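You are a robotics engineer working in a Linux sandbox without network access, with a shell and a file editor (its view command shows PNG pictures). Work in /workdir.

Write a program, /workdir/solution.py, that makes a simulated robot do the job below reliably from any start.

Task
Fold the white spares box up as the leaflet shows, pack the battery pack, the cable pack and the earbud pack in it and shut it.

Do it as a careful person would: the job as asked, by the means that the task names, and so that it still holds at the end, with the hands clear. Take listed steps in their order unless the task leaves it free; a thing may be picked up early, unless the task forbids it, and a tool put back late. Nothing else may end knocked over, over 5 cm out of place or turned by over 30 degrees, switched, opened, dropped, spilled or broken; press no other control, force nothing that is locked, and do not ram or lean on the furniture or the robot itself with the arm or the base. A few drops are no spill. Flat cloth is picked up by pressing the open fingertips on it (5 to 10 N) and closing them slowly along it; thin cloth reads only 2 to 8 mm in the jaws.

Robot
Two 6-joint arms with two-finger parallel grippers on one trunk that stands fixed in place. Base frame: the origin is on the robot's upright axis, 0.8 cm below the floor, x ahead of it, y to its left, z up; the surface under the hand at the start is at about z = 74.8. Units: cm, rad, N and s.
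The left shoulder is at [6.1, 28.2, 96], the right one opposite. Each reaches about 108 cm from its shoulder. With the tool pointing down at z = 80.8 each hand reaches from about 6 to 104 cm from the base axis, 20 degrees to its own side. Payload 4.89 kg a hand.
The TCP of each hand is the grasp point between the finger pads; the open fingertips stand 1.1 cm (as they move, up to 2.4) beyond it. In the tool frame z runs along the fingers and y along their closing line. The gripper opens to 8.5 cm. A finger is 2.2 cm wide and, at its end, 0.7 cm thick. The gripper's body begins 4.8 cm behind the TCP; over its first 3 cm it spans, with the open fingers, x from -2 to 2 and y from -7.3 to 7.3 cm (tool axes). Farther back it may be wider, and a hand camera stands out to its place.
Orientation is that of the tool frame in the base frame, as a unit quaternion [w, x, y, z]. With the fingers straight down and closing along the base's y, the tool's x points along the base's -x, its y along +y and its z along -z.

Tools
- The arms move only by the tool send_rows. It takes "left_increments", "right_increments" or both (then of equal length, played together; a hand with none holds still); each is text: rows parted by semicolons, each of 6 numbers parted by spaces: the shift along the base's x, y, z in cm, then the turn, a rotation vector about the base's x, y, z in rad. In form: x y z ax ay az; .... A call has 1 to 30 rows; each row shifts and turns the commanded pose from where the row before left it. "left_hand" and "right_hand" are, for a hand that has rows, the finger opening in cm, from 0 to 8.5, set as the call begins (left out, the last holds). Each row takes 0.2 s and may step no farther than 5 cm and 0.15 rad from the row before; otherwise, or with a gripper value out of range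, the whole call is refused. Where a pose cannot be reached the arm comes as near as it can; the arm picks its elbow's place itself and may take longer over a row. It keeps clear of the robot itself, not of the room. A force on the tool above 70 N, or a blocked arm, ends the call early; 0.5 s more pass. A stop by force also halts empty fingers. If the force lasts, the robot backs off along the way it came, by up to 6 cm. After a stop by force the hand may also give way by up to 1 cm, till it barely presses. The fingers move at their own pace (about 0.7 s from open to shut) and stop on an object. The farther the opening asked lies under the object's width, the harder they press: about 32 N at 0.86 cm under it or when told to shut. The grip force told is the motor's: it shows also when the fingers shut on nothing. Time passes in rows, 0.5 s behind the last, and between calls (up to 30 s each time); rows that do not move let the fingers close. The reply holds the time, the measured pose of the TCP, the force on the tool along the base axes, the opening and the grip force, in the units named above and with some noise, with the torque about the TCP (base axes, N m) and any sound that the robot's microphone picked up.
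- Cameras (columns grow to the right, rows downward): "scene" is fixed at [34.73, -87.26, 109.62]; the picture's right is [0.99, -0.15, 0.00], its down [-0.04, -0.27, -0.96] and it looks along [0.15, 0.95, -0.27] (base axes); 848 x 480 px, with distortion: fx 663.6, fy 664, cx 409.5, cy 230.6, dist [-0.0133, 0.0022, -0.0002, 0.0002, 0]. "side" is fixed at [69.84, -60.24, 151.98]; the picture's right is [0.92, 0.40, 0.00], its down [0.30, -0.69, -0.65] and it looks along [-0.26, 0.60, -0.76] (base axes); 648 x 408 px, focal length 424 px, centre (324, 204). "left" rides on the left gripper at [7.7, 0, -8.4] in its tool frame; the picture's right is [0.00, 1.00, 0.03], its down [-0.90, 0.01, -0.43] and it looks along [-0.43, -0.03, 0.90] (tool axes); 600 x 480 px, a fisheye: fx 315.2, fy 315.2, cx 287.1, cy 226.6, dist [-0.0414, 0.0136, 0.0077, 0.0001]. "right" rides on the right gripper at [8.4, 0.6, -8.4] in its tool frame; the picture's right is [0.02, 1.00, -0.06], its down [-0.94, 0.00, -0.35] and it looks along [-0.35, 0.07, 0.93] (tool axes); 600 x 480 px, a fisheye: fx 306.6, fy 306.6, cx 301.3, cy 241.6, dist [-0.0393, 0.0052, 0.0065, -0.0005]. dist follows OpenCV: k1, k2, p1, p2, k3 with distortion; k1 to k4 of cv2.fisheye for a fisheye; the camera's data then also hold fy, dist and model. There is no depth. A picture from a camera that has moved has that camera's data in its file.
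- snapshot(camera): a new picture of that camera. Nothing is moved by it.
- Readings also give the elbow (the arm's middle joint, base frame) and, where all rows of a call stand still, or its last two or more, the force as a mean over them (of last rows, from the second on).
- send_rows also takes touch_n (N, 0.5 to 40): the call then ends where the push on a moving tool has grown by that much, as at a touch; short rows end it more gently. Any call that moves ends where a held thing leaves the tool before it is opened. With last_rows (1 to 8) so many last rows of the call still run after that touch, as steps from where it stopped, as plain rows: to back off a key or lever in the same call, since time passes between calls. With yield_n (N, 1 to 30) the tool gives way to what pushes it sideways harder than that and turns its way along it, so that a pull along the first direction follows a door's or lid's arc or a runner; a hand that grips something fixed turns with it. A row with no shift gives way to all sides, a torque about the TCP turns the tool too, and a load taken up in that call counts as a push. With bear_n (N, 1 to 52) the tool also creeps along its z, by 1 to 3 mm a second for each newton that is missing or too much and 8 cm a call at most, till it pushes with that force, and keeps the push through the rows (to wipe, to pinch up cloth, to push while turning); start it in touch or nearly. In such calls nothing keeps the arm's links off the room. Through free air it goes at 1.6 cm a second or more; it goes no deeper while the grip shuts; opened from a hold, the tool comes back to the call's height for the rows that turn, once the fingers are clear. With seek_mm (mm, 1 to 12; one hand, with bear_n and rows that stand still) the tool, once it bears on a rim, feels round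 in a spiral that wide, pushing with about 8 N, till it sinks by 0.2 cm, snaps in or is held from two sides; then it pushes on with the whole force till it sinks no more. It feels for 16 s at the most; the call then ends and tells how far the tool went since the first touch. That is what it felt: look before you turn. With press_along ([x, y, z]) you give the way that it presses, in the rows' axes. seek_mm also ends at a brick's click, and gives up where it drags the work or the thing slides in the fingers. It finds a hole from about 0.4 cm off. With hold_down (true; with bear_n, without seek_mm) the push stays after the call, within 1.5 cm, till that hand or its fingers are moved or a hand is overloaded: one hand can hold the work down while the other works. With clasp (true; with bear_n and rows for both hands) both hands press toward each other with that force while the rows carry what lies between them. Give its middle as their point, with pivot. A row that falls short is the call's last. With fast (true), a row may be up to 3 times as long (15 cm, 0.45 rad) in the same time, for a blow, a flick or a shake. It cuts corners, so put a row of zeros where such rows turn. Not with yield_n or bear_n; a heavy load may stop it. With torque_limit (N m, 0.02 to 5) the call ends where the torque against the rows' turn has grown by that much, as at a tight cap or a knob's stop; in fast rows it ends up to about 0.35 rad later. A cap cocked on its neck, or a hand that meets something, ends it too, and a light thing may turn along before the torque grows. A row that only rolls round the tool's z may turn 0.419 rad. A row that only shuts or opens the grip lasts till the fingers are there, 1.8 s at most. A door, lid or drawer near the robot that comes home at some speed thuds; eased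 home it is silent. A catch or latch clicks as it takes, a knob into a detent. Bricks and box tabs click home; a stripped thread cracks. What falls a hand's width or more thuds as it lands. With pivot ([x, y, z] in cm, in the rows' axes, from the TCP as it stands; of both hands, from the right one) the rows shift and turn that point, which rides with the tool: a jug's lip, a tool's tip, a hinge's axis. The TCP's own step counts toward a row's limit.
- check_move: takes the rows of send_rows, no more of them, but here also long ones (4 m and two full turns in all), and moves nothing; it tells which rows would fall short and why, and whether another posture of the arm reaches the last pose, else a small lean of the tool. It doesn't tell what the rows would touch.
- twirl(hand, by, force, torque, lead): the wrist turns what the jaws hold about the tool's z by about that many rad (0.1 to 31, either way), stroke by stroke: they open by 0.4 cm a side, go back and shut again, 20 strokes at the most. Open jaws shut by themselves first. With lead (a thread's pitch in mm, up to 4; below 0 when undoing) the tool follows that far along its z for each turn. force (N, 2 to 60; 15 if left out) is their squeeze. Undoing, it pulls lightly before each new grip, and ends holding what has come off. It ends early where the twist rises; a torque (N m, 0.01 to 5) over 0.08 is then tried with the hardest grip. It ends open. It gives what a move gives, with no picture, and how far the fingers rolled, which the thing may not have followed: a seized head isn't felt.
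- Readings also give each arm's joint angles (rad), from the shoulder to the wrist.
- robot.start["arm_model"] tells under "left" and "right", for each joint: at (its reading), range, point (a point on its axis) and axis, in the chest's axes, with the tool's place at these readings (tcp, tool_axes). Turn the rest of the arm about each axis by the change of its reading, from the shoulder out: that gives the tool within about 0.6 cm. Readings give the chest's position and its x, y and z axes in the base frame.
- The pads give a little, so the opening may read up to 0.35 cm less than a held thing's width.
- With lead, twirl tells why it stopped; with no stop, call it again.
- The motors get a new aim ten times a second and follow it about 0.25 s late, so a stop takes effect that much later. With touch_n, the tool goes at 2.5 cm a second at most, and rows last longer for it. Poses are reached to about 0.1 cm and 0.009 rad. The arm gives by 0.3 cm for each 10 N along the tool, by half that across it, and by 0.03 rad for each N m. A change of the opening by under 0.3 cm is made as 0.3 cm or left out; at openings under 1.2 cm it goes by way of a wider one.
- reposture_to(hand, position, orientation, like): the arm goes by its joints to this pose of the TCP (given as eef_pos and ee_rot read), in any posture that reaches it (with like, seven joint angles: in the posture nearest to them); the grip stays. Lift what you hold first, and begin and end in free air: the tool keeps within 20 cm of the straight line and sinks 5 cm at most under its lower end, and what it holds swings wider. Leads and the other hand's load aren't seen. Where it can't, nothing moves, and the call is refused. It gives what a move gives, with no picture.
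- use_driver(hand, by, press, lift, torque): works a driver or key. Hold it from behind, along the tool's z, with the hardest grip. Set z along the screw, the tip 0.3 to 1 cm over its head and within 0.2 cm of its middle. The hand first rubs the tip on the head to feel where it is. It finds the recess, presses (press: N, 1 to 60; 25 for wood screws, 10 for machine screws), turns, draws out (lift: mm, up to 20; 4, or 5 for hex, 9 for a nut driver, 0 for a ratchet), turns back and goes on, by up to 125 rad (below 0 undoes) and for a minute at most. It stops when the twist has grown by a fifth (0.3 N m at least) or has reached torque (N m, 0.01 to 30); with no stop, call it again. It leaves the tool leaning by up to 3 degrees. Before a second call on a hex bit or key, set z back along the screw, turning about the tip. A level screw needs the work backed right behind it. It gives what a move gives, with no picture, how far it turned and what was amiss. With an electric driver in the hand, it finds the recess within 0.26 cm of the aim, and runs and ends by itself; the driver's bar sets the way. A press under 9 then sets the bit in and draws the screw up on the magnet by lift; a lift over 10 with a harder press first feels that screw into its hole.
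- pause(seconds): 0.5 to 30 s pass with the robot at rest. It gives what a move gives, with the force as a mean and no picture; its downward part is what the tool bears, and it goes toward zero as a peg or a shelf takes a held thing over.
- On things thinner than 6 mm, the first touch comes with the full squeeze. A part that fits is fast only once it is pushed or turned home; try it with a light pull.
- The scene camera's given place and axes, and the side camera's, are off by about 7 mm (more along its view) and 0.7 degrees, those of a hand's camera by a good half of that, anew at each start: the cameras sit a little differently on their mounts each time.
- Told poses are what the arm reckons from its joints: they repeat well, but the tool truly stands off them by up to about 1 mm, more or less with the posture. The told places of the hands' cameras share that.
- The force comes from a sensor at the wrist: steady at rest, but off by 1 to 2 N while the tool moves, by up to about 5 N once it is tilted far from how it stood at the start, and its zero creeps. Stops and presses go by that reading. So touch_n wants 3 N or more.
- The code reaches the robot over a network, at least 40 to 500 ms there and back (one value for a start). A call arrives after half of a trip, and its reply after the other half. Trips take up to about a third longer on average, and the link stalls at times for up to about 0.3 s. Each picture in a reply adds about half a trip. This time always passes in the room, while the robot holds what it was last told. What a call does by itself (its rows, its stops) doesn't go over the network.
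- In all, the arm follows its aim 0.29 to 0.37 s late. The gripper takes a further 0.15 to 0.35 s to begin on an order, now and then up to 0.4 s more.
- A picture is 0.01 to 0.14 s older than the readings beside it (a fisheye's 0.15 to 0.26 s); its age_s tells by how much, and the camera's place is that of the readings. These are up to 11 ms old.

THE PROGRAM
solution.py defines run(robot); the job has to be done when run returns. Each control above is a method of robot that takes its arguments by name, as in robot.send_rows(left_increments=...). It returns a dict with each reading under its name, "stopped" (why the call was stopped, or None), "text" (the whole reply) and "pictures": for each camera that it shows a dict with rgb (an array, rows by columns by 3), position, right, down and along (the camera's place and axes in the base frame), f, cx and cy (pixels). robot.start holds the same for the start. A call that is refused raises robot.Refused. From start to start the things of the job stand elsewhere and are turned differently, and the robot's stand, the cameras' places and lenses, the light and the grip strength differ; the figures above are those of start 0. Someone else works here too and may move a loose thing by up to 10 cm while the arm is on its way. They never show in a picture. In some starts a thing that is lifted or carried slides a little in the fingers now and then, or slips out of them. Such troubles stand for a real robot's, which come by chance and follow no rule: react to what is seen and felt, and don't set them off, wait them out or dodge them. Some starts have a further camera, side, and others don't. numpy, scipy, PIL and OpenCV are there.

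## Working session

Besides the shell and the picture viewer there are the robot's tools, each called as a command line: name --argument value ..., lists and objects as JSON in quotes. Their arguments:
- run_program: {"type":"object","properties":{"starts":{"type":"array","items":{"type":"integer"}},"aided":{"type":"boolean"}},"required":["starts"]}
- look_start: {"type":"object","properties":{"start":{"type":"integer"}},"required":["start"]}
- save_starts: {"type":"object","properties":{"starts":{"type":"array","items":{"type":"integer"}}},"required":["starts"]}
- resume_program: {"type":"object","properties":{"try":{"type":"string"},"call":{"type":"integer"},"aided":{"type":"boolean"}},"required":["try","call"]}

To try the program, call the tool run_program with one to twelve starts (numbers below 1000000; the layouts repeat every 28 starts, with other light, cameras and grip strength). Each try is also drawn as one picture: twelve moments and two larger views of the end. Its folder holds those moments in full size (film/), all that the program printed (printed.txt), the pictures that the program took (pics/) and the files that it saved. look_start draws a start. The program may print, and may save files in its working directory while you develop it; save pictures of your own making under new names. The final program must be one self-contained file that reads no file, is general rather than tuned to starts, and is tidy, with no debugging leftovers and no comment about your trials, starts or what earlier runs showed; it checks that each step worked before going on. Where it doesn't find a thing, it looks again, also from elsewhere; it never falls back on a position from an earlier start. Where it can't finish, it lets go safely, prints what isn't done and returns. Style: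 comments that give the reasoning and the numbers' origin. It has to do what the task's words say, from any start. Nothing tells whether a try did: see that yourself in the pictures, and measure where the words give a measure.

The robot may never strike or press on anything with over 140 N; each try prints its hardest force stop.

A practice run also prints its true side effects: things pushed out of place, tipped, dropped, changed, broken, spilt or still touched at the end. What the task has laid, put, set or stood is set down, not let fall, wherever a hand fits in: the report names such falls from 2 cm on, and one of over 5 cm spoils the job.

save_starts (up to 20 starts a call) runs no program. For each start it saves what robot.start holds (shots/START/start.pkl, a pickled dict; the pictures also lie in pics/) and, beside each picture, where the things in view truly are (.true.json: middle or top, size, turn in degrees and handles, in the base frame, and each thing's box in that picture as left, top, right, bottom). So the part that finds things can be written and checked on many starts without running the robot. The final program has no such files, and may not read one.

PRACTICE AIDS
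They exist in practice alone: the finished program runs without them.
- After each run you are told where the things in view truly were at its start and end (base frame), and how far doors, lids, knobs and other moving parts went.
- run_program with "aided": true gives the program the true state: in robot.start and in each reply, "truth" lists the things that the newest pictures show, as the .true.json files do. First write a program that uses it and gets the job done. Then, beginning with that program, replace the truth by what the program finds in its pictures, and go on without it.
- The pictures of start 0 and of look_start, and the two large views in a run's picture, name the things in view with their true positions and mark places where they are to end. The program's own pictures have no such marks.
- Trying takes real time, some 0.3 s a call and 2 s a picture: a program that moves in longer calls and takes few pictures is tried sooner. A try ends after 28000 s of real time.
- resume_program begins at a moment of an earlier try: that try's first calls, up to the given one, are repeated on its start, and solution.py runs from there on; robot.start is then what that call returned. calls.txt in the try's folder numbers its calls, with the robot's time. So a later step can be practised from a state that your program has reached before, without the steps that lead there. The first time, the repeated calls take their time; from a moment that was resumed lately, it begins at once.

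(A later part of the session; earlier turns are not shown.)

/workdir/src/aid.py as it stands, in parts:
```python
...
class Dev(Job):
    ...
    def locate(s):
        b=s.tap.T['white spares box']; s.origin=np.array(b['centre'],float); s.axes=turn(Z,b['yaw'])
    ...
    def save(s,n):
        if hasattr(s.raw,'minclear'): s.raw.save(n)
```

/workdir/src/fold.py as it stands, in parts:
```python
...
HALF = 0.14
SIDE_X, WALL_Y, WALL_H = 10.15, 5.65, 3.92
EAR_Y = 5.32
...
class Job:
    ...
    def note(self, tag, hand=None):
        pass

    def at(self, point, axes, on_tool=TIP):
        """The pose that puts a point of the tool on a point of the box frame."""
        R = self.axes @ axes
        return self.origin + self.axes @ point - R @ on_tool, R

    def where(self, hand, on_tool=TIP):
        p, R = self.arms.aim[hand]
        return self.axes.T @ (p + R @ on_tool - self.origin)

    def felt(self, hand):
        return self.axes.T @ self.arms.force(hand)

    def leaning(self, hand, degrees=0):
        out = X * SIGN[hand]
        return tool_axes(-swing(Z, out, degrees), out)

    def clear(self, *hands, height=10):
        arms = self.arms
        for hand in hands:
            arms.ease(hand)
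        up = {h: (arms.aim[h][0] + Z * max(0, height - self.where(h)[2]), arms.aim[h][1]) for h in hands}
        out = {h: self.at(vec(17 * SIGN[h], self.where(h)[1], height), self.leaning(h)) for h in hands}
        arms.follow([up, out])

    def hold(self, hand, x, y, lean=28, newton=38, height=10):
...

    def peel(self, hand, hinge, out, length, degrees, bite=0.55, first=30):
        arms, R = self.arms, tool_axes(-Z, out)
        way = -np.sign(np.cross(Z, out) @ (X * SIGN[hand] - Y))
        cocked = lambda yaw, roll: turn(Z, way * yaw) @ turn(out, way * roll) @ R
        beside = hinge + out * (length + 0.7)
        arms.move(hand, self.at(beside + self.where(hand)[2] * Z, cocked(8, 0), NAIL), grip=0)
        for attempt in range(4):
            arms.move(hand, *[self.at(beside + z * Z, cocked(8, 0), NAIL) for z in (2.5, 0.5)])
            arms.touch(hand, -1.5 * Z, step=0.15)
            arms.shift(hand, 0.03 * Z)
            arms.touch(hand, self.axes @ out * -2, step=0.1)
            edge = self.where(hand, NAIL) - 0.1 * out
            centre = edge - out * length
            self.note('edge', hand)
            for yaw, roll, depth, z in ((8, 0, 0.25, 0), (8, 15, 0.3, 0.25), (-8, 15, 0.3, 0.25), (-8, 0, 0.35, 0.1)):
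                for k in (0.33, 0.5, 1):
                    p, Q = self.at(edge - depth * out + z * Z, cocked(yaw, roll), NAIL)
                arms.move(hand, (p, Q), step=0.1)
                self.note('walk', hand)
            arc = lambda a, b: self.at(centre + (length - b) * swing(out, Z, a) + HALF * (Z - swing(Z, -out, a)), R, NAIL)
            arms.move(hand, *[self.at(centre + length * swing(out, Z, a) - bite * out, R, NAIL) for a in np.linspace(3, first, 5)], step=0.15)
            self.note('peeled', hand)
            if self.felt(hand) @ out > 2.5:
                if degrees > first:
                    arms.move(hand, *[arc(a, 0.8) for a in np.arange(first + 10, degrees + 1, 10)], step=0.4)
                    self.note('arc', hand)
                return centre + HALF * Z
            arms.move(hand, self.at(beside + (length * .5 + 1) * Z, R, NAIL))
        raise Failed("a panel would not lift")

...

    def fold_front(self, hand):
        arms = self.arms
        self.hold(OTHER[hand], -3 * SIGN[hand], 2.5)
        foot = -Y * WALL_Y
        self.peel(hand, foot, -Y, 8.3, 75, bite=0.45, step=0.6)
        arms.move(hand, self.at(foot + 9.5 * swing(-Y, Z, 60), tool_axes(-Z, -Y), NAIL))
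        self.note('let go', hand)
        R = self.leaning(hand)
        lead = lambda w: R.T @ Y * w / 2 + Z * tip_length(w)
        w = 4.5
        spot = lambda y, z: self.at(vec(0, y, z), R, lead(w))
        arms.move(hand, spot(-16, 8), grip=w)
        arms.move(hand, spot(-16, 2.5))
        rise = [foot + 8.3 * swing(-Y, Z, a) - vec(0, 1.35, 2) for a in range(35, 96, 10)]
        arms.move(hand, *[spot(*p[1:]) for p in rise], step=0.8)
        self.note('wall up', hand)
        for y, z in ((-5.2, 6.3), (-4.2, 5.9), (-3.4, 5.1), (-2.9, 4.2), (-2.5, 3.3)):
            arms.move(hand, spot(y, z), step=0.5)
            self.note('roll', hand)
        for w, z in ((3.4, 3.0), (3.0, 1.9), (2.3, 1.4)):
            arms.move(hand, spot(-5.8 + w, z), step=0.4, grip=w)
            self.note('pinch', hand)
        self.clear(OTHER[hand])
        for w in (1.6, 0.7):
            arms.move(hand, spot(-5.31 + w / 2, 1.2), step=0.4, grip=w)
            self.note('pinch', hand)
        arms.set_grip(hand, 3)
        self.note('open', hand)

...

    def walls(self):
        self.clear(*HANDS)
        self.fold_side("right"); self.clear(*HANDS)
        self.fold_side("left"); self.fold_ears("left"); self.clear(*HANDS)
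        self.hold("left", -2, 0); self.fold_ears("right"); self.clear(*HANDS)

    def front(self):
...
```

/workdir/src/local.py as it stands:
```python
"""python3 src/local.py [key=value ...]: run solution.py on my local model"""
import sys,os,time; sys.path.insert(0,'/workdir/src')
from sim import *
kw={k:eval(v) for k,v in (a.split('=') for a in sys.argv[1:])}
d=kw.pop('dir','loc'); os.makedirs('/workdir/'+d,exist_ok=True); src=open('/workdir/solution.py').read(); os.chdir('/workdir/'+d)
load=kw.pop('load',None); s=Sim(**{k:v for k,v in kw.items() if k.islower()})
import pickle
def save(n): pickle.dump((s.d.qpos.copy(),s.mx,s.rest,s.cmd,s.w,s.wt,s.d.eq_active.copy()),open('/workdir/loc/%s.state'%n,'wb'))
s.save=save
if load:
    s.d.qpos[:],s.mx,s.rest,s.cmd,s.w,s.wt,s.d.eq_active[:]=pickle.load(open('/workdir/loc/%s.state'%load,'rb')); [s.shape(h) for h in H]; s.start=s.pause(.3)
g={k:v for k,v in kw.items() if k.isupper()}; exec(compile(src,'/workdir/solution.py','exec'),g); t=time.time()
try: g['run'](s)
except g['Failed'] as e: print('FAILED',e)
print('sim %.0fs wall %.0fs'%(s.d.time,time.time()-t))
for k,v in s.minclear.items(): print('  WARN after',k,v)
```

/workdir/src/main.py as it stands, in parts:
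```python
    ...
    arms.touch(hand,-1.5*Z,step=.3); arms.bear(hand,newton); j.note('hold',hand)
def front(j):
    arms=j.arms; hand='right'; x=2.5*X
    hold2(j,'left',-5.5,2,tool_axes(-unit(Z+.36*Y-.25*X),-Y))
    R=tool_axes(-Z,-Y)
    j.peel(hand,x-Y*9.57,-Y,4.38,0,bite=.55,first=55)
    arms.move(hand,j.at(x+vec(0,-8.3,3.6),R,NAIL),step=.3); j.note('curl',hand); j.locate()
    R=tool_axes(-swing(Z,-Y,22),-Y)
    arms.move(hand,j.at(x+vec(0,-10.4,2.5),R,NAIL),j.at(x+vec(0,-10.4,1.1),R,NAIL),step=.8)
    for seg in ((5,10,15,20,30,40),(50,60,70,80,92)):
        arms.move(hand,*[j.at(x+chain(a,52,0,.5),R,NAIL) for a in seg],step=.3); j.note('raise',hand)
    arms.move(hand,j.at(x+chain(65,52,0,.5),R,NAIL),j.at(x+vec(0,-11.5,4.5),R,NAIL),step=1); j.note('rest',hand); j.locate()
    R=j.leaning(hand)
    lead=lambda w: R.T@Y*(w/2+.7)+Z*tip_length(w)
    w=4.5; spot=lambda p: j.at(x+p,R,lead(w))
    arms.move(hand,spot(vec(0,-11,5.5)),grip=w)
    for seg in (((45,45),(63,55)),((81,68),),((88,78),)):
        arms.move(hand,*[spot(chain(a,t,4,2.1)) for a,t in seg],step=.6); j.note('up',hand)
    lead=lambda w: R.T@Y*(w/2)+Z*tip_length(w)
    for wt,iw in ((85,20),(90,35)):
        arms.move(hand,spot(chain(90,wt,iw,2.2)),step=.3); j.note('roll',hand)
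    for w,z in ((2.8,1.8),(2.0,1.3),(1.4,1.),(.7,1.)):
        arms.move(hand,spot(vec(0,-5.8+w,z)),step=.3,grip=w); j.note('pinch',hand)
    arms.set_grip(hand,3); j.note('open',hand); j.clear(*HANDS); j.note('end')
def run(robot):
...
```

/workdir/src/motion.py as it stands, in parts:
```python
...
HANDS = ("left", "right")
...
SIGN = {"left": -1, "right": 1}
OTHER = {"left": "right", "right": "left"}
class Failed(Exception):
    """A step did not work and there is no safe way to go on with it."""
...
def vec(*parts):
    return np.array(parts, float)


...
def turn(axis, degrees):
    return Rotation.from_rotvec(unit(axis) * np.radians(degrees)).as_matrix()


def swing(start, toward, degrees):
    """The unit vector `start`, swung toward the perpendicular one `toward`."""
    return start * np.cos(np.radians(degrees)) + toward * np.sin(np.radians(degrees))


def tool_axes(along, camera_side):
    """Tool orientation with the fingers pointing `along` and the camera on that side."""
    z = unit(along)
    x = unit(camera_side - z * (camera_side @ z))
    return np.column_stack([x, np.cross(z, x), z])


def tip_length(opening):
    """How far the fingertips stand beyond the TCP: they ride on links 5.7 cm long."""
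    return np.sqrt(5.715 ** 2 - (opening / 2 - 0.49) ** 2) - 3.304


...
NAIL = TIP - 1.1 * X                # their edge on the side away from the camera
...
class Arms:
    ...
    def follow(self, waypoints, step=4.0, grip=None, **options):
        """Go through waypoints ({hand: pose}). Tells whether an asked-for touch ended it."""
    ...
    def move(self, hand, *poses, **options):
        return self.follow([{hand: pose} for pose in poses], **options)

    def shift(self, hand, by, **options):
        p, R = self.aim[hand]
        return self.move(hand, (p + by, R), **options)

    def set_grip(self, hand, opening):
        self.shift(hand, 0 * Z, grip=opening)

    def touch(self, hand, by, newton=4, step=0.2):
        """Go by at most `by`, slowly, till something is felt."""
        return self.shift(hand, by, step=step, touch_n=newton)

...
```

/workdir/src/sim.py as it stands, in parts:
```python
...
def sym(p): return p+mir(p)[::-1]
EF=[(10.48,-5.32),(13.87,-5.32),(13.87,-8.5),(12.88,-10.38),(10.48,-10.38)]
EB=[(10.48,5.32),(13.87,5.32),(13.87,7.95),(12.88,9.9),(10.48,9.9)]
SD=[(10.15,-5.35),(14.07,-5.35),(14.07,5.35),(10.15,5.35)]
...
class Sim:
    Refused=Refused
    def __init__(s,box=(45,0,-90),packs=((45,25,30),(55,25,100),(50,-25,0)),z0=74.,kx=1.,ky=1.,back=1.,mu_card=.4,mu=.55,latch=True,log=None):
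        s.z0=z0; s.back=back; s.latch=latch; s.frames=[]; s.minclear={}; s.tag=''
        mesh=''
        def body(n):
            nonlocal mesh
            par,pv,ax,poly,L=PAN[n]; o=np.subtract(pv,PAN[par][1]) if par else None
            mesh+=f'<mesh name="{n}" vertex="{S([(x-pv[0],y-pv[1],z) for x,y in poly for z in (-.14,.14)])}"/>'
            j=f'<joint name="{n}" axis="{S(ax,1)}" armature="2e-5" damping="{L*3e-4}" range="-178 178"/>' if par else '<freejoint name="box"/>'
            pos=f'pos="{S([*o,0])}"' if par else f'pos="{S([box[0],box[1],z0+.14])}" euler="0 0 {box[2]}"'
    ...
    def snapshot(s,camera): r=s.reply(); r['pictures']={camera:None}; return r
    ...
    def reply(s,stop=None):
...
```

```bash
cd /workdir && tail -16 runs/019_start3/log.txt; tail -2 runs/019_start3/calls.txt
```

```text
14 walk r(2.7,-14.7,-0.1) F(1.5,-5.3,-0.3) O(-1,-3,38) fw=1 box=0.1,0.4,0.0/-107/0 
15 peeled r(2.5,-12.8,3.5) F(3.9,-9.7,3.4) O(-1,1,37) fw=5 wt=36 iw=14 box=0.0,0.6,0.0/-106/0 
16 curl r(2.4,-9.6,3.6) F(-1.7,-5.7,0.7) O(-1,1,36) fw=9 wt=83 iw=11 
18 raise r(2.4,-9.9,3.2) F(2.5,-4.8,-1.3) O(-1,1,37) fw=35 wt=60 iw=3 box=0.0,0.0,0.0/-106/0 
19 raise r(2.4,-5.8,4.4) F(0.3,-4.3,2.7) O(-1,1,37) ls=63 lfe=106 rs=62 rfe=107 fw=85 wt=59 
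20 rest r(2.5,-12.6,4.0) F(1.0,-0.6,-0.3) O(-1,1,37) lfe=80 rfe=83 fw=42 wt=42 iw=2 
22 up r(2.4,-9.1,5.8) F(-0.2,-2.2,0.1) w4.45 O(-1,1,37) fw=69 wt=49 
23 up r(2.4,-6.9,5.3) F(-0.0,-2.8,2.3) w4.51 O(-1,2,36) ls=64 lfe=99 rs=63 rfe=99 fw=82 wt=57 iw=3 
24 up r(2.4,-6.1,4.7) F(0.6,-1.1,5.9) w4.64 O(-1,1,37) ls=66 lfe=107 rs=64 rfe=108 wt=66 iw=5 
25 roll r(2.4,-5.1,3.7) F(0.7,-0.6,5.2) w4.86 O(-1,1,37) ls=67 lfe=106 rs=65 rfe=107 fw=78 wt=72 iw=6 
26 roll r(2.4,-5.3,3.0) F(-1.1,-0.2,4.9) w4.99 O(-1,2,36) lfe=100 rfe=100 fw=72 wt=74 iw=7 
27 pinch r(2.3,-4.7,2.4) F(0.5,-8.4,15.3) w3.33 O(-1,2,36) ls=69 lfe=116 rs=68 rfe=117 fw=92 wt=59 iw=4 
28 pinch r(2.3,-4.8,2.2) F(3.1,-3.6,18.1) w3.46 O(-1,2,36) lfe=115 rfe=116 fw=89 wt=64 iw=5 
29 pinch r(2.3,-5.0,1.9) F(3.1,0.3,19.1) w3.55 O(-1,2,36) ls=70 lfe=114 rs=69 rfe=115 fw=85 wt=68 iw=7 
30 pinch r(2.3,-5.3,1.8) F(2.4,1.2,16.4) w3.58 O(-1,2,36) ls=71 lfe=110 rfe=112 fw=80 wt=72 iw=8 
31 open r(2.3,-5.3,1.8) F(-0.1,-1.1,2.0) w3.55 O(-1,2,37) wt=73 
78 210.5 s send_rows
79 213.3 s send_rows
```

```bash
cd /workdir
cut -c1-150 runs/011_start14/printed.txt | head -32
```

```text
a-0 3.92,-0.12 F14.6,3.4 M-15.1 | a3 3.91,0.09 F14.3,-0.7 M4.0 | a7 3.88,0.36 F14.0,-0.8 M8.1 | a12 3.78,0.69 F15.2,-0.4 M11.9 | a17 3.72,0.98 F14.7,0
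rest [11.12  0.05  7.03] [ 0.1 -0.1 -0.1] 0 rs=92 rbe=-40 rfe=-40
   stopped: stopped in row 2 (left hand): the force on the tool passed its limit at 70 N (the readings are from after the stop); the commanded pose is
```

```bash
cd /workdir && head -1 runs/011_start14/printed.txt | tr '|' '\n' | tail -22 | tr '\n' '|'; cat src/e5.py | head -20
```

```text
 a21 3.61,1.21 F15.9,1.0 M15.7 | a27 3.43,1.61 F14.8,2.2 M16.3 | a32 3.25,1.94 F15.2,4.0 M16.5 | a38 3.01,2.29 F19.0,9.7 M14.4 | a47 2.61,2.69 F20.7,15.3 M15.8 | a58 1.98,3.16 F19.9,24.0 M15.3 | a78 0.76,3.71 F8.3,22.7 M13.5 | a97 -0.52,3.79 F0.8,20.4 M13.5 | a117 -1.78,3.45 F-5.9,19.1 M13.6 | a108 -1.21,3.64 F-3.9,20.8 M11.0 | a99 -0.63,3.78 F-1.1,19.9 M8.4 | a117 -1.79,3.44 F-5.7,18.7 M14.0 | a126 -2.29,3.13 F-8.8,18.5 M14.8 | a136 -2.19,2.19 F3.9,5.0 M19.4 | a142 -2.44,1.92 F7.5,9.5 M37.6 | a149 -2.65,1.63 F10.0,16.1 M58.9 | a160 -2.92,1.13 F5.9,14.8 M49.8 | a161 -2.97,1.04 F9.5,28.9 M95.6 | a149 -2.64,1.66 F1.4,1.8 M7.1 | a130 -1.89,2.42 F1.4,0.4 M4.1 | a109 -0.93,2.95 F0.4,0.2 M1.4 | a95 -0.14,3.08 F0.0,-0.2 M0.1|def run(robot):
    j=Job(robot); b=j.b; h='right'; e=X; E=j.R@e; R=frame(-Z,X); pt=(-1.1,0,TIP)
    def s(): 
        t=j.tip(h,pt); f=j.R.T@b.F(h); return 'a%.0f %.2f,%.2f F%.1f,%.1f M%.1f'%(b.T['right side']['now'],t[0]-10.15,t[2],f[0],f[2],f[0]*t[2]-f[2]*(t[0]-10.15))
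    b.move(h,*j.P((14.6,0,3),R,pt),grip=0); b.snap(h); b.move(h,*j.P((14.6,0,.5),R,pt))
    b.rel(h,-Z*2,step=.1,touch_n=3); p0=b.cmd[h][0].copy(); b.rel(h,Z*.06); b.rel(h,-E*1.2,step=.1,touch_n=4)
    p1=b.cmd[h][0].copy(); p1[2]=p0[2]; r=3.92; d=.45; out=[]
    for t in D([0,5,10,15,20,25,30,35,42,50,60]):
        b.move(h,p1-E*r+(r-d-max(0,t-.6))*(E*np.cos(t)+Z*np.sin(t)),minrows=2); out.append(s())
    arc=lambda t:j.P(e*10.15+3.1*(e*np.cos(D(t))+Z*np.sin(D(t)))+.14*(e*np.sin(D(t))-Z*np.cos(D(t))),R,pt)
    t0=60
    for t in (80,100,120,110,100,120,130,140,150,160,170,180,190):
        b.send({h:[arc(a) for a in np.linspace(t0,t,4)[1:]]}); out.append(s()); t0=t
        if np.linalg.norm(b.F(h))>25: break
    for t in (150,130,110,95):
        b.send({h:[arc(a) for a in np.linspace(t0,t,4)[1:]]}); out.append(s()); t0=t
    print(' | '.join(out))
    b.rel(h,Z*4); j.st('rest',h); j.up()
    j.side(-1); j.ears(-1); j.ears(1)
    j.up(); b.snap('right'); b.snap('side')
```

```bash
cd /workdir && python3 - <<'EOF'
p='src/fold.py'; s=open(p).read()
a=s.index('    def peel'); b=s.index('    def fold_front')
s=s[:a]+'''    def peel(self, hand, hinge, out, length, degrees=30, bite=0.55):
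        arms, R = self.arms, tool_axes(-Z, out)
        way = -np.sign(np.cross(Z, out) @ (X * SIGN[hand] - Y))
        cocked = lambda yaw, roll: turn(Z, way * yaw) @ turn(out, way * roll) @ R
        beside = hinge + out * (length + 0.7)
        arms.move(hand, self.at(beside + self.where(hand)[2] * Z, cocked(8, 0), NAIL), grip=0)
        for attempt in range(4):
            arms.move(hand, *[self.at(beside + z * Z, cocked(8, 0), NAIL) for z in (2.5, 0.5)])
            arms.touch(hand, -1.5 * Z, step=0.15)
            arms.shift(hand, 0.03 * Z)
            arms.touch(hand, self.axes @ out * -2, step=0.1)
            edge = self.where(hand, NAIL) - 0.1 * out
            centre = edge - out * length
            self.note('edge', hand)
            walk = [self.at(edge - depth * out + z * Z, cocked(yaw, roll), NAIL) for yaw, roll, depth, z in
                    ((8, 0, 0.25, 0), (8, 0, 0.25, 0), (8, 0, 0.25, 0), (8, 5, 0.3, 0.08), (8, 10, 0.3, 0.17), (8, 15, 0.3, 0.25), (8, 15, 0.3, 0.25),
                     (3, 15, 0.35, 0.25), (-3, 15, 0.35, 0.25), (-8, 15, 0.3, 0.25), (-8, 8, 0.35, 0.2), (-8, 0, 0.4, 0.15))]
            arms.move(hand, *walk, step=0.1)
            arms.move(hand, *[self.at(centre + length * swing(out, Z, a) - bite * out, R, NAIL) for a in np.linspace(12 / length, degrees, 7)], step=0.2)
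            self.note('peeled', hand)
            if self.felt(hand) @ out > 2.5:
                return centre + HALF * Z
            arms.move(hand, self.at(beside + (length * .5 + 1) * Z, R, NAIL))
        raise Failed("a panel would not lift")

    def against(self, hinge, out, length, degrees, low=0.9):
        """Upright shut fingers on the outer face of a panel that stands at that angle."""
        up = swing(out, Z, degrees)
        spot = hinge + length * up - HALF * swing(Z, -out, degrees) - low * (Z if degrees < 90 else up)
        return self.at(spot, tool_axes(-Z, out), NAIL)

    def fold_side(self, hand):
        out = X * SIGN[hand]
        self.hold(OTHER[hand], -2 * SIGN[hand], 0)
        hinge = self.peel(hand, out * SIDE_X, out, WALL_H)
        self.arms.move(hand, *[self.against(hinge - 0.2 * out, out, WALL_H, a) for a in range(48, 169, 10)], step=0.4)
        self.note('over', hand)
        self.arms.move(hand, *[self.against(hinge, out, WALL_H, a) for a in (140, 115, 90, 60)], step=1)
        self.note('side', hand)

    def fold_ears(self, hand, side=86):
        out = X * SIGN[hand]
        up, inward = swing(out, Z, side), swing(Z, -out, side)
        R = tool_axes(-Z, out)
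        for end in (-Y, Y):
            spot = lambda a, r=3.3, h=2.0: self.at(out * SIDE_X + end * EAR_Y + up * h + r * swing(end, inward, a), R)
            self.arms.move(hand, spot(-85, h=6), spot(-85))
            self.arms.move(hand, *[spot(a) for a in range(-60, 136, 15)], step=0.9)
            self.note('ear', hand)
            self.arms.move(hand, *[spot(a) for a in (110, 85, 60)], spot(55, h=6), step=1.5)
            self.note('rest', hand)

'''+s[b:]
a=s.index('    def walls'); b=s.index('    def front(')
s=s[:a]+'''    def walls(self):
        self.fold_side("right"); self.clear(*HANDS)
        self.fold_side("left"); self.fold_ears("left"); self.clear(*HANDS)
        self.hold("left", -2, 0); self.fold_ears("right"); self.clear(*HANDS)

'''+s[b:]
open(p,'w').write(s)
p='src/sim.py'; s=open(p).read()
s=s.replace("mu_card=.4","mu_card=.5")
open(p,'w').write(s)
EOF
sed -i "s/arms.set_grip(hand,3)/arms.set_grip(hand,6)/" src/main.py
./mk && python3 src/local.py && cat loc/log.txt | cut -c1-130 | grep -v -E "hold|edge"
```

```text
stopped in row 1 (right hand): the force on the tool passed its limit
sim 87s wall 24s
  WARN after ('12 peeled', 'force') (np.float64(-49.61), 'right')
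  WARN after ('26 peeled', 'force') (np.float64(-49.36), 'left')
  WARN after ('28 side', 'force') (np.float64(-56.84), 'left')
  WARN after ('39 hold', 'force') (np.float64(-62.29), 'right')
  WARN after ('42 rest', 'force') (np.float64(-70.73), 'right')
12 peeled r(14.4,-0.0,1.9) F(11.2,-1.4,3.4) O(-1,-0,36) rs=37 box=-0.1,0.0,0.0/-90/0 
13 over r(8.8,-0.0,2.0) F(26.2,1.1,41.5) O(-2,-0,36) rs=141 rfe=-9 rbe=-10 ls=1 
14 side r(13.3,0.0,2.5) F(0.0,0.0,0.0) O(-2,-0,36) rs=73 rfe=0 rbe=0 ls=0 
26 peeled l(-14.5,-0.0,1.9) F(-10.5,-0.2,3.0) O(2,-0,36) ls=37 box=0.0,0.0,0.0/-90/0 
27 over l(-8.9,-0.0,2.0) F(-24.9,-1.5,42.3) O(2,-0,36) ls=141 lfe=-9 lbe=-10 
28 side l(-13.4,0.0,2.5) F(0.0,0.0,0.0) O(2,-0,36) ls=73 lfe=0 lbe=0 
30 ear l(-8.8,-4.1,2.7) F(-29.2,-35.5,17.8) O(16,20,44) fw=-8 wt=4 iw=2 bw=2 ls=112 lfe=22 lbe=-1 box=1.8,1.5,0.2/-92/2 
31 rest l(-7.9,-7.2,6.2) F(0.0,0.0,0.0) O(10,11,36) fw=0 wt=0 iw=0 bw=0 ls=73 lfe=6 lbe=0 box=1.8,1.4,0.0/-92/0 
33 ear l(-8.0,3.0,2.2) F(-2.0,0.6,2.0) O(7,6,36) ls=126 lfe=1 
34 rest l(-7.9,7.2,6.2) F(0.0,0.0,0.0) O(7,6,35) ls=73 lfe=6 
41 ear r(8.0,-3.0,2.2) F(0.0,0.0,0.0) O(0,0,36)  
42 rest r(7.9,-7.2,6.2) F(0.0,0.0,0.0) O(0,0,36)  
```

```bash
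cd /workdir && sed -i 's/^EF=\[(10.48,-5.32)/EF=[(10.48,-5.47)/; s/^EB=\[(10.48,5.32)/EB=[(10.48,5.47)/; s/mu_card=.5/mu_card=.45/' src/sim.py && python3 src/local.py && cat loc/log.txt | cut -c1-130 | grep -E "over|side|pinch"
```

```text
Traceback (most recent call last):
  File "/workdir/src/local.py", line 13, in <module>
    try: g['run'](s)
         ~~~~~~~~^^^
  File "/workdir/solution.py", line 384, in run
    j.locate(); front(j)
                ~~~~~^^^
  File "/workdir/solution.py", line 361, in front
    j.peel(hand,x-Y*9.57,-Y,4.38,0,bite=.55,first=55)
    ~~~~~~^^^^^^^^^^^^^^^^^^^^^^^^^^^^^^^^^^^^^^^^^^^
TypeError: Job.peel() got an unexpected keyword argument 'first'
```

run_program --starts '[3]' --aided true

```text
start 3: the program crashed; ended at 134 s after 47 calls; force stops 0; side effects: none; picture: runs/020_start3/film.png
truly, at the start (base frame, cm): white spares box middle [62.2, -1.9, 73.5], turned -107.0 degrees; battery pack middle [49.9, 27.8, 74.2], turned 90.0 degrees; white spares box inside top [62.3, -2.0, 73.6], turned -107.0 degrees; cable pack middle [50.0, 17.7, 74.1], turned -162.0 degrees; earbud pack middle [47.3, -26.2, 74.1], turned -39.0 degrees; white spares box right side middle [58.6, -13.5, 73.5], turned to 0.0 degrees (shut 90.0, open 0.0); white spares box right back ear middle [65.8, -15.7, 73.5], turned to 0.0 degrees (shut 90.0, open 0.0); white spares box right front ear middle [51.2, -11.2, 73.5], turned to 0.0 degrees (shut 90.0, open 0.0); white spares box right lid wing middle [73.2, -17.0, 73.5], turned to 0.0 degrees (shut 90.0, open 0.0); white spares box back wall middle [69.5, -4.2, 73.5], turned to -0.0 degrees (shut 90.0, open 0.0); white spares box front wall middle [54.9, 0.3, 73.5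], turned to -0.0 degrees (shut 90.0, open 0.0); white spares box lid middle [76.2, -6.3, 73.5], turned to -0.0 degrees (shut 90.0, open 0.0); white spares box wall top middle [52.7, 1.0, 73.5], turned to -0.0 degrees (shut 90.0, open 0.0); white spares box left front ear middle [58.4, 11.9, 73.5], turned to 0.0 degrees (shut 90.0, open 0.0); white spares box inner wall middle [50.6, 1.7, 73.5], turned to 0.0 degrees (shut 90.0, open 0.0); white spares box left side middle [65.8, 9.6, 73.5], turned to 0.0 degrees (shut 90.0, open 0.0)
truly, at the end (base frame, cm): white spares box middle [62.5, -1.9, 73.5], turned -107.0 degrees; battery pack middle [49.9, 27.8, 74.2], turned 90.0 degrees; white spares box inside top [62.7, -2.0, 73.6], turned -107.0 degrees; cable pack middle [50.0, 17.7, 74.1], turned -162.0 degrees; earbud pack middle [47.3, -26.2, 74.1], turned -39.0 degrees; white spares box left side middle [65.7, 8.3, 75.4], turned to 72.7 degrees (shut 90.0, open 0.0); white spares box right back ear middle [65.5, -11.9, 76.0], turned to 79.2 degrees (shut 90.0, open 0.0); white spares box left front ear middle [59.4, 7.9, 76.0], turned to 78.3 degrees (shut 90.0, open 0.0); white spares box right side middle [59.3, -12.2, 75.4], turned to 72.9 degrees (shut 90.0, open 0.0); white spares box left back ear middle [70.5, 4.6, 76.0], turned to 79.1 degrees (shut 90.0, open 0.0); white spares box right lid wing middle [73.5, -16.9, 73.5], turned to 0.0 degrees (shut 90.0, open 0.0); white spares box right front ear middle [54.5, -8.3, 76.0], turned to 78.7 degrees (shut 90.0, open 0.0); white spares box left lid wing middle [80.1, 4.3, 73.5], turned to 0.0 degrees (shut 90.0, open 0.0); white spares box back wall middle [69.8, -4.2, 73.5], turned to 0.0 degrees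 (shut 90.0, open 0.0); white spares box front wall middle [55.2, 0.3, 73.5], turned to 0.0 degrees (shut 90.0, open 0.0); white spares box lid middle [76.6, -6.3, 73.5], turned to -0.0 degrees (shut 90.0, open 0.0)
truly, parts that move: white spares box right side turns from 90 (shut) to 0 (open) degrees: 0 at the start, 0 to 152.5 on the way, 72.9 at the end; white spares box right back ear turns from 90 (shut) to 0 (open) degrees: 0 at the start, -46.3 to 152.6 on the way, 79.2 at the end; white spares box right front ear turns from 90 (shut) to 0 (open) degrees: 0 at the start, -46.3 to 152.4 on the way, 78.7 at the end; white spares box right lid wing turns from 90 (shut) to 0 (open) degrees: 0 at the start, 0 to 0 on the way, 0 at the end; white spares box back wall turns from 90 (shut) to 0 (open) degrees: -0 at the start, -0 to -0 on the way, 0 at the end; white spares box front wall turns from 90 (shut) to 0 (open) degrees: -0 at the start, -0 to -0 on the way, 0 at the end; white spares box lid turns from 90 (shut) to 0 (open) degrees: -0 at the start, -0 to -0 on the way, -0 at the end; white spares box wall top turns from 90 (shut) to 0 (open) degrees: -0 at the start, -0 to -0 on the way, 0 at the end
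Traceback (most recent call last):
  File "solution.py", line 383, in run
    if j.tap.T['right side']['now']<30: j.walls(); j.save('walls')
                                                   ~~~~~~^^^^^^^^^
  File "solution.py", line 349, in save
    if hasattr(s.raw,'minclear'): s.raw.save(n)
                                  ~~~~~~~~~~^^^
TypeError: Robot.__getattr__.<locals>.call() takes 0 positional arguments but 1 was given
```

```bash
cd /workdir && sed 's/O([^)]*) //' runs/020_start3/log.txt | grep -v -E "hold|edge"; tail -1 runs/020_start3/calls.txt
```

```text
12 peeled r(14.4,0.1,1.9) F(12.8,0.8,3.1) rs=36 box=0.0,0.1,0.0/-107/0 
13 over r(8.4,0.1,1.5) F(15.7,-4.3,19.2) rs=152 rbe=-46 rfe=-46 box=-0.1,0.2,0.0/-107/0 
14 side r(13.2,0.1,2.4) F(-0.4,-0.2,-0.5) rs=80 rbe=-34 rfe=-34 
26 peeled l(-14.5,0.0,1.9) F(-11.0,-1.3,3.2) ls=36 
27 over l(-8.6,0.1,1.6) F(-13.0,-6.3,20.5) lfe=-39 ls=150 lbe=-39 
28 side l(-13.4,0.0,2.4) F(0.8,0.0,1.1) lfe=-32 ls=80 lbe=-32 
30 ear l(-8.0,-3.0,2.1) F(1.0,-0.8,0.7) lfe=152 ls=79 
31 rest l(-7.9,-7.2,6.2) F(-0.5,-0.8,0.7) lfe=78 
33 ear l(-7.9,3.0,2.2) F(0.5,0.8,0.5) ls=74 lbe=153 box=-0.1,0.3,0.0/-107/0 
34 rest l(-7.9,7.2,6.2) F(0.6,-0.1,0.4) ls=73 lbe=79 
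41 ear r(7.9,-3.0,2.2) F(-0.8,-1.3,0.0) rs=79 rfe=152 
42 rest r(7.8,-7.2,6.3) F(-0.3,-0.2,-0.7) rfe=79 
44 ear r(7.8,3.0,2.3) F(-0.7,0.5,0.2) rs=74 rbe=153 
45 rest r(7.8,7.3,6.3) F(-0.5,-0.3,-0.6) rs=73 rbe=79 
47 133.7 s send_rows
```

```bash
cd /workdir && sed -i "s/hasattr(s.raw,'minclear')/type(s.raw).__name__=='Sim'/g" src/aid.py && python3 - <<'EOF'
p='src/main.py'; s=open(p).read()
s=s.replace("4.38,0,bite=.55,first=55)","4.38,55)")
s=s.replace("def run(robot):","""def nudge(j):
    P=lambda x,z:{h:j.at(vec(x*SIGN[h],0,z),j.leaning(h),NAIL) for h in HANDS}
    j.arms.follow([P(13,6),P(13,3)],grip=0); j.arms.follow([P(9.9,3)],step=.5); j.note('nudge','right')
    j.arms.follow([P(13,3)],step=1); j.note('rest'); j.clear(*HANDS)
def run(robot):""").replace("j.locate(); front(j)","j.locate(); nudge(j); j.locate(); front(j); j.save('front')")
open(p,'w').write(s)
EOF
./mk && python3 src/local.py "load='walls'" && sed 's/O([^)]*) //' loc/log.txt | grep -E "nudge|pinch|roll"
```

```text
sim 63s wall 12s
4 nudge r(11.0,-0.0,3.0) F(0.2,-0.0,-0.1) rs=97 rfe=-22 rbe=-22 ls=97 lfe=-21 lbe=-22 box=0.0,0.0,0.0/-90/0 
26 roll r(2.5,-5.1,3.5) F(0.0,0.0,0.0) w4.50  
27 roll r(2.5,-5.3,2.8) F(0.0,0.0,0.0) w4.50  
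28 pinch r(2.5,-4.4,1.8) F(0.0,0.0,0.0) w2.80  
29 pinch r(2.5,-4.8,1.3) F(0.0,0.0,0.0) w2.00  
30 pinch r(2.5,-5.1,1.0) F(0.0,0.0,0.0) w1.40  
31 pinch r(2.5,-5.4,1.0) F(0.0,0.0,0.0) w0.70  
```

resume_program --try "020_start3" --call 47 --aided true

```text
start 3: the program ran to its end; ended at 227 s after 34 calls; force stops 0; side effects: none; picture: runs/021_start3/film.png
truly, at the start (base frame, cm): white spares box middle [62.2, -1.9, 73.5], turned -107.0 degrees; battery pack middle [49.9, 27.8, 74.2], turned 90.0 degrees; white spares box inside top [62.3, -2.0, 73.6], turned -107.0 degrees; cable pack middle [50.0, 17.7, 74.1], turned -162.0 degrees; earbud pack middle [47.3, -26.2, 74.1], turned -39.0 degrees; white spares box right side middle [58.6, -13.5, 73.5], turned to 0.0 degrees (shut 90.0, open 0.0); white spares box right back ear middle [65.8, -15.7, 73.5], turned to 0.0 degrees (shut 90.0, open 0.0); white spares box right front ear middle [51.2, -11.2, 73.5], turned to 0.0 degrees (shut 90.0, open 0.0); white spares box right lid wing middle [73.2, -17.0, 73.5], turned to 0.0 degrees (shut 90.0, open 0.0); white spares box back wall middle [69.5, -4.2, 73.5], turned to -0.0 degrees (shut 90.0, open 0.0); white spares box front wall middle [54.9, 0.3, 73.5], turned to -0.0 degrees (shut 90.0, open 0.0); white spares box lid middle [76.2, -6.3, 73.5], turned to -0.0 degrees (shut 90.0, open 0.0); white spares box wall top middle [52.7, 1.0, 73.5], turned to -0.0 degrees (shut 90.0, open 0.0); white spares box left front ear middle [58.4, 11.9, 73.5], turned to 0.0 degrees (shut 90.0, open 0.0); white spares box inner wall middle [50.6, 1.7, 73.5], turned to 0.0 degrees (shut 90.0, open 0.0); white spares box left side middle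 [65.8, 9.6, 73.5], turned to 0.0 degrees (shut 90.0, open 0.0)
truly, at the end (base frame, cm): white spares box middle [63.2, -2.4, 73.5], turned -105.0 degrees; battery pack middle [49.9, 27.8, 74.2], turned 90.0 degrees; white spares box inside top [63.3, -2.4, 73.6], turned -105.0 degrees; cable pack middle [50.0, 17.7, 74.1], turned -162.0 degrees; earbud pack middle [47.3, -26.2, 74.1], turned -39.0 degrees; white spares box left side middle [66.0, 7.7, 75.4], turned to 80.3 degrees (shut 90.0, open 0.0); white spares box right front ear middle [55.5, -8.7, 75.8], turned to 80.0 degrees (shut 90.0, open 0.0); white spares box right side middle [60.4, -12.4, 75.4], turned to 81.1 degrees (shut 90.0, open 0.0); white spares box left back ear middle [70.9, 4.1, 75.8], turned to 79.0 degrees (shut 90.0, open 0.0); white spares box left front ear middle [59.8, 7.0, 75.8], turned to 79.4 degrees (shut 90.0, open 0.0); white spares box right back ear middle [66.5, -11.9, 75.7], turned to 79.2 degrees (shut 90.0, open 0.0); white spares box inner wall middle [55.8, -0.3, 79.1], turned to 1.4 degrees (shut 90.0, open 0.0); white spares box wall top middle [55.5, -0.2, 76.9], turned to 46.2 degrees (shut 90.0, open 0.0); white spares box left lid wing middle [80.6, 4.4, 73.5], turned to 0.0 degrees (shut 90.0, open 0.0); white spares box front wall middle [56.6, -0.5, 75.0], turned to 51.9 degrees (shut 90.0, open 0.0); white spares box back wall middle [70.5, -4.4, 73.5], turned to 0.1 degrees (shut 90.0, open 0.0)
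truly, parts that move: white spares box right side turns from 90 (shut) to 0 (open) degrees: 0 at the start, 0 to 152.5 on the way, 81.1 at the end; white spares box right back ear turns from 90 (shut) to 0 (open) degrees: 0 at the start, -46.3 to 152.6 on the way, 79.2 at the end; white spares box right front ear turns from 90 (shut) to 0 (open) degrees: 0 at the start, -46.3 to 152.4 on the way, 80 at the end; white spares box right lid wing turns from 90 (shut) to 0 (open) degrees: 0 at the start, 0 to 0 on the way, 0 at the end; white spares box back wall turns from 90 (shut) to 0 (open) degrees: -0 at the start, -0 to 0.1 on the way, 0.1 at the end; white spares box front wall turns from 90 (shut) to 0 (open) degrees: -0 at the start, -0.2 to 91.9 on the way, 51.9 at the end; white spares box lid turns from 90 (shut) to 0 (open) degrees: -0 at the start, -0 to 0.1 on the way, 0.1 at the end; white spares box wall top turns from 90 (shut) to 0 (open) degrees: -0 at the start, -0 to 86.2 on the way, 46.2 at the end
```

```bash
cd /workdir && sed 's/O([^)]*) //' runs/021_start3/log.txt | grep -v -E "hold|edge"; tail -1 runs/021_start3/calls.txt
```

```text
4 nudge r(11.3,0.0,3.0) F(8.1,-0.6,1.3) ls=92 rbe=79 lfe=78 rs=92 lbe=79 rfe=79 box=0.0,0.0,0.0/-107/0 
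5 rest ls=80 rs=81 
16 peeled r(2.7,-12.7,3.6) F(4.3,-9.2,3.7) fw=4 wt=39 iw=14 box=0.0,0.5,0.0/-106/0 
17 curl r(2.6,-9.6,3.6) F(0.2,-5.2,1.0) fw=8 wt=86 iw=10 
19 raise r(2.6,-10.0,3.2) F(2.4,-5.2,-1.9) fw=34 wt=60 iw=3 box=0.0,0.0,0.0/-106/0 
20 raise r(2.6,-5.8,4.4) F(1.9,-3.9,3.4) ls=77 lfe=96 rs=78 rfe=95 fw=85 wt=61 
21 rest r(2.6,-12.6,4.0) F(1.2,-0.6,-0.4) lfe=78 rfe=79 fw=41 wt=43 iw=2 
23 up r(2.6,-9.2,5.9) F(-0.3,-2.5,0.0) w4.45 ls=76 lfe=82 rs=77 rfe=82 fw=66 wt=52 
24 up r(2.6,-7.0,5.3) F(1.5,-2.5,1.8) w4.51 ls=75 lfe=89 rs=76 rfe=88 fw=80 wt=60 iw=3 
25 up r(2.5,-6.1,4.8) F(2.0,-1.2,4.4) w4.64 ls=77 lfe=93 rs=78 rfe=92 fw=79 wt=68 iw=6 box=0.0,0.1,0.0/-106/0 
26 roll r(2.5,-5.1,3.7) F(1.1,-1.2,4.5) w4.83 ls=79 lfe=92 rs=80 rfe=91 fw=76 wt=75 iw=8 box=0.0,0.0,0.0/-106/0 
27 roll r(2.5,-5.3,3.0) F(1.1,0.3,5.4) w4.96 ls=81 lfe=85 rs=81 rfe=85 fw=69 wt=81 iw=9 
28 pinch r(2.4,-4.8,2.1) F(0.4,-9.6,8.9) w3.17 ls=83 lfe=105 rs=83 rfe=105 fw=92 wt=67 iw=4 box=0.0,0.1,0.0/-106/0 
29 pinch r(2.4,-4.8,2.0) F(1.2,-3.1,16.1) w3.20 lfe=103 rfe=102 fw=91 wt=69 
30 pinch r(2.4,-5.0,1.8) F(0.9,-0.2,16.4) w3.23 ls=86 lfe=96 rs=86 rfe=96 fw=87 wt=81 
31 pinch r(2.4,-5.4,1.8) F(3.5,-0.9,15.0) w3.26 lfe=89 rfe=89 fw=82 wt=86 
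32 open r(2.4,-5.3,2.6) F(-0.3,-2.3,2.5) w6.37 ls=84 lfe=102 rs=84 rfe=102 fw=91 wt=68 
34 end ls=80 lfe=79 rs=81 rfe=80 fw=52 wt=46 iw=1 box=0.2,0.3,0.0/-105/0 
81 226.5 s send_rows
```

View /workdir/runs/021_start3/film.png

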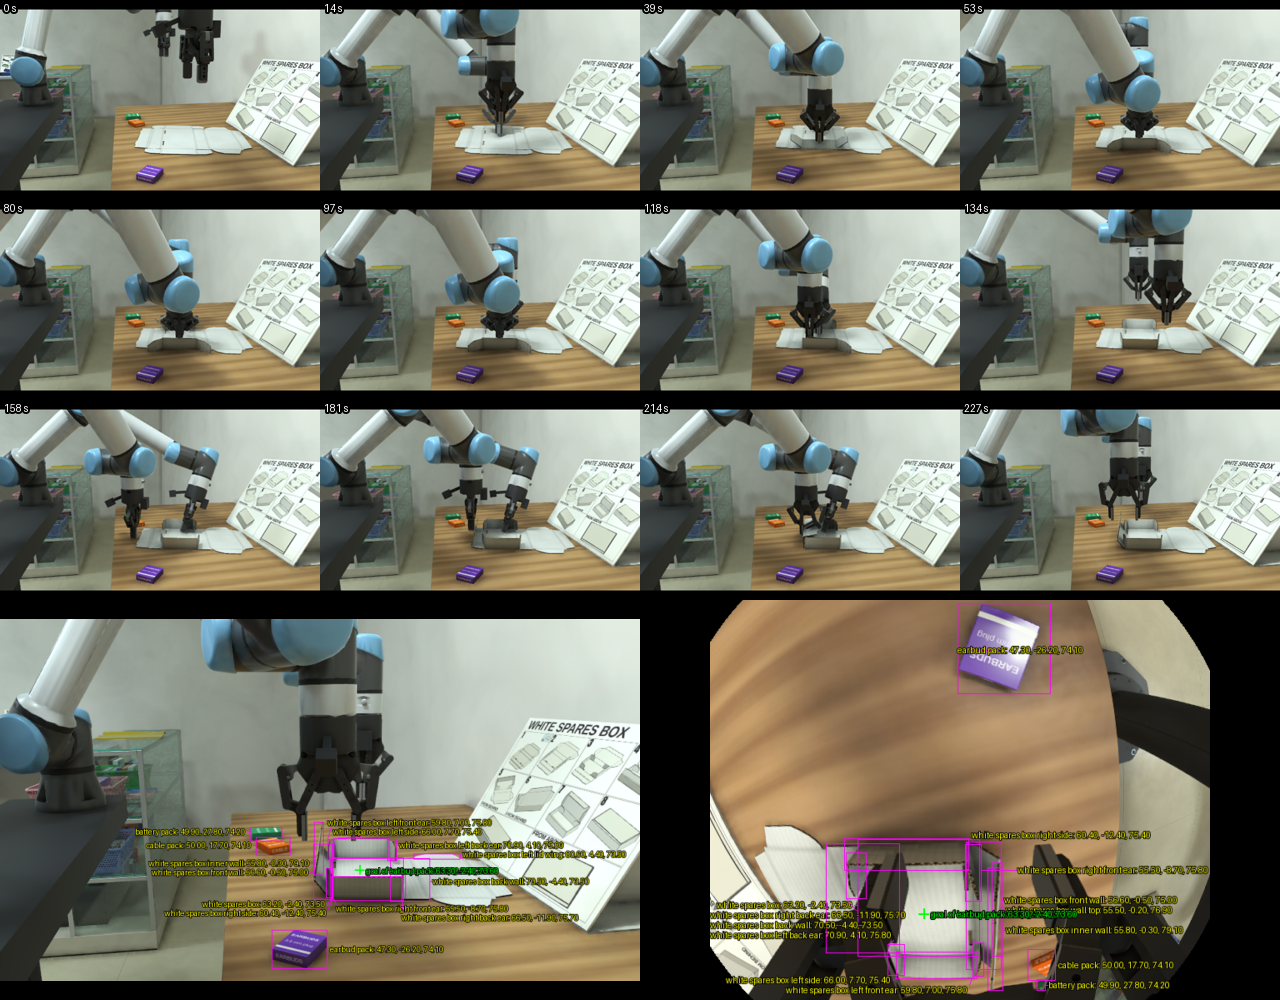

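```bash
cd /workdir && ls runs/021_start3/film; tail -12 runs/021_start3/calls.txt
```

```text
00_0s.png
01_14s.png
02_39s.png
03_53s.png
04_80s.png
05_97s.png
06_118s.png
07_134s.png
08_158s.png
09_181s.png
10_214s.png
11_227s.png
70 200.4 s send_rows
71 202.3 s send_rows
72 203.8 s send_rows
73 206.5 s send_rows
74 208.2 s send_rows
75 211.2 s send_rows
76 212.8 s send_rows
77 214.3 s send_rows
78 215.8 s send_rows
79 219.9 s send_rows
80 221.4 s send_rows
81 226.5 s send_rows
```

```bash
cd /workdir && cat > crop <<'EOF'
#!/usr/bin/env python3
"""crop x0 y0 x1 y1 scale cols files... -> v/a.png"""
import sys,cv2,numpy as np
x0,y0,x1,y1=map(int,sys.argv[1:5]); k=float(sys.argv[5]); c=int(sys.argv[6])
ims=[cv2.resize(cv2.imread(f)[y0:y1,x0:x1],None,fx=k,fy=k,interpolation=cv2.INTER_CUBIC if k>1 else cv2.INTER_AREA) for f in sys.argv[7:]]
for im,f in zip(ims,sys.argv[7:]): cv2.putText(im,f.split('/')[-1][:-4],(3,12),0,.4,(0,0,255),1)
c=min(c,len(ims)); ims+=[ims[0]*0]*(-len(ims)%c)
cv2.imwrite('/workdir/v/a.png',np.vstack([np.hstack(ims[i:i+c]) for i in range(0,len(ims),c)]))
EOF
chmod +x crop; ./crop 330 180 560 380 3 1 runs/021_start3/film/10_214s.png
```

```text
(no output)
```

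View /workdir/v/a.png

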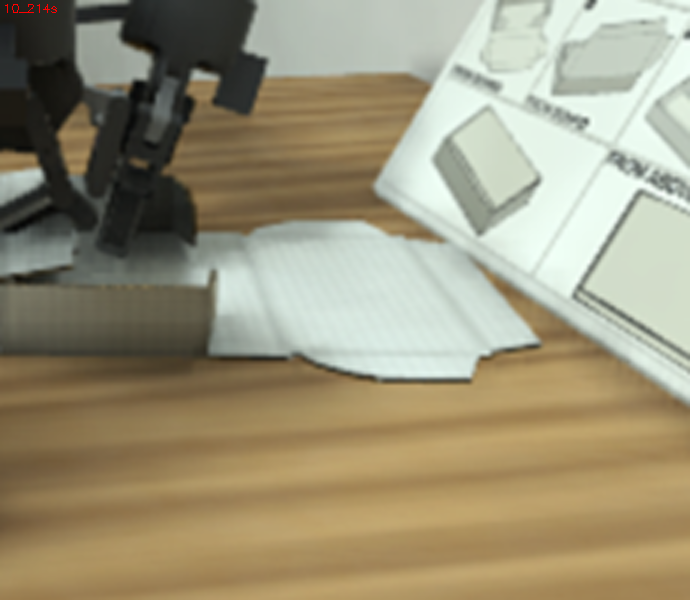

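```bash
cd /workdir
cat > src/x1.py <<'EOF'
def chain(fw,wt,iw,r=3.7):
    d=lambda a: swing(-Y,Z,a)
    return -Y*WALL_Y+WALL_H*d(fw)+.68*d(fw+wt)+r*d(fw+wt+iw)-HALF*swing(Z,Y,fw+wt+iw)
def tuck(j):
    arms=j.arms; hand='right'; x=2.5*X
    def spot(p,lean,w):
        R=tool_axes(-swing(Z,-Y,lean),X)
        return j.at(x+p-swing(Y,Z,lean)*w/2,R,Z*tip_length(w))
    w=4.5
    arms.move(hand,spot(vec(0,-11,6),40,w),grip=w)
    for seg in (((45,45),(63,55),(81,68)),((88,78),(90,88))):
        arms.move(hand,*[spot(chain(a,t,4,2.3),40,w) for a,t in seg],step=.6); j.note('up',hand)
    T=vec(0,-5.79,1.2)
    for iw in (15,28,42,56,70,82,90):
        L=chain(90,90,iw,2.6); w=np.linalg.norm(L-T); lean=min(np.degrees(np.arctan2(*(L-T)[[2,1]])),(90-iw)*.6)
        arms.move(hand,spot(L,lean,w),step=.2,grip=w-.2); j.note('pinch',hand)
        if iw==42: j.tap.snapshot(camera='right')
    print(arms.reply['text'], [k for k in arms.reply])
    arms.set_grip(hand,.3); j.note('hard',hand); j.tap.snapshot(camera='right')
    arms.set_grip(hand,6); j.note('open',hand); j.clear(*HANDS); j.note('end'); j.tap.snapshot(camera='right')
def run(robot):
    j=Dev(robot); j.arms.bearing.add('left'); j.locate(); j.note('start')
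    try: tuck(j)
    except Failed as e: print(e)
EOF
./mk x1
```

```text
(no output)
```

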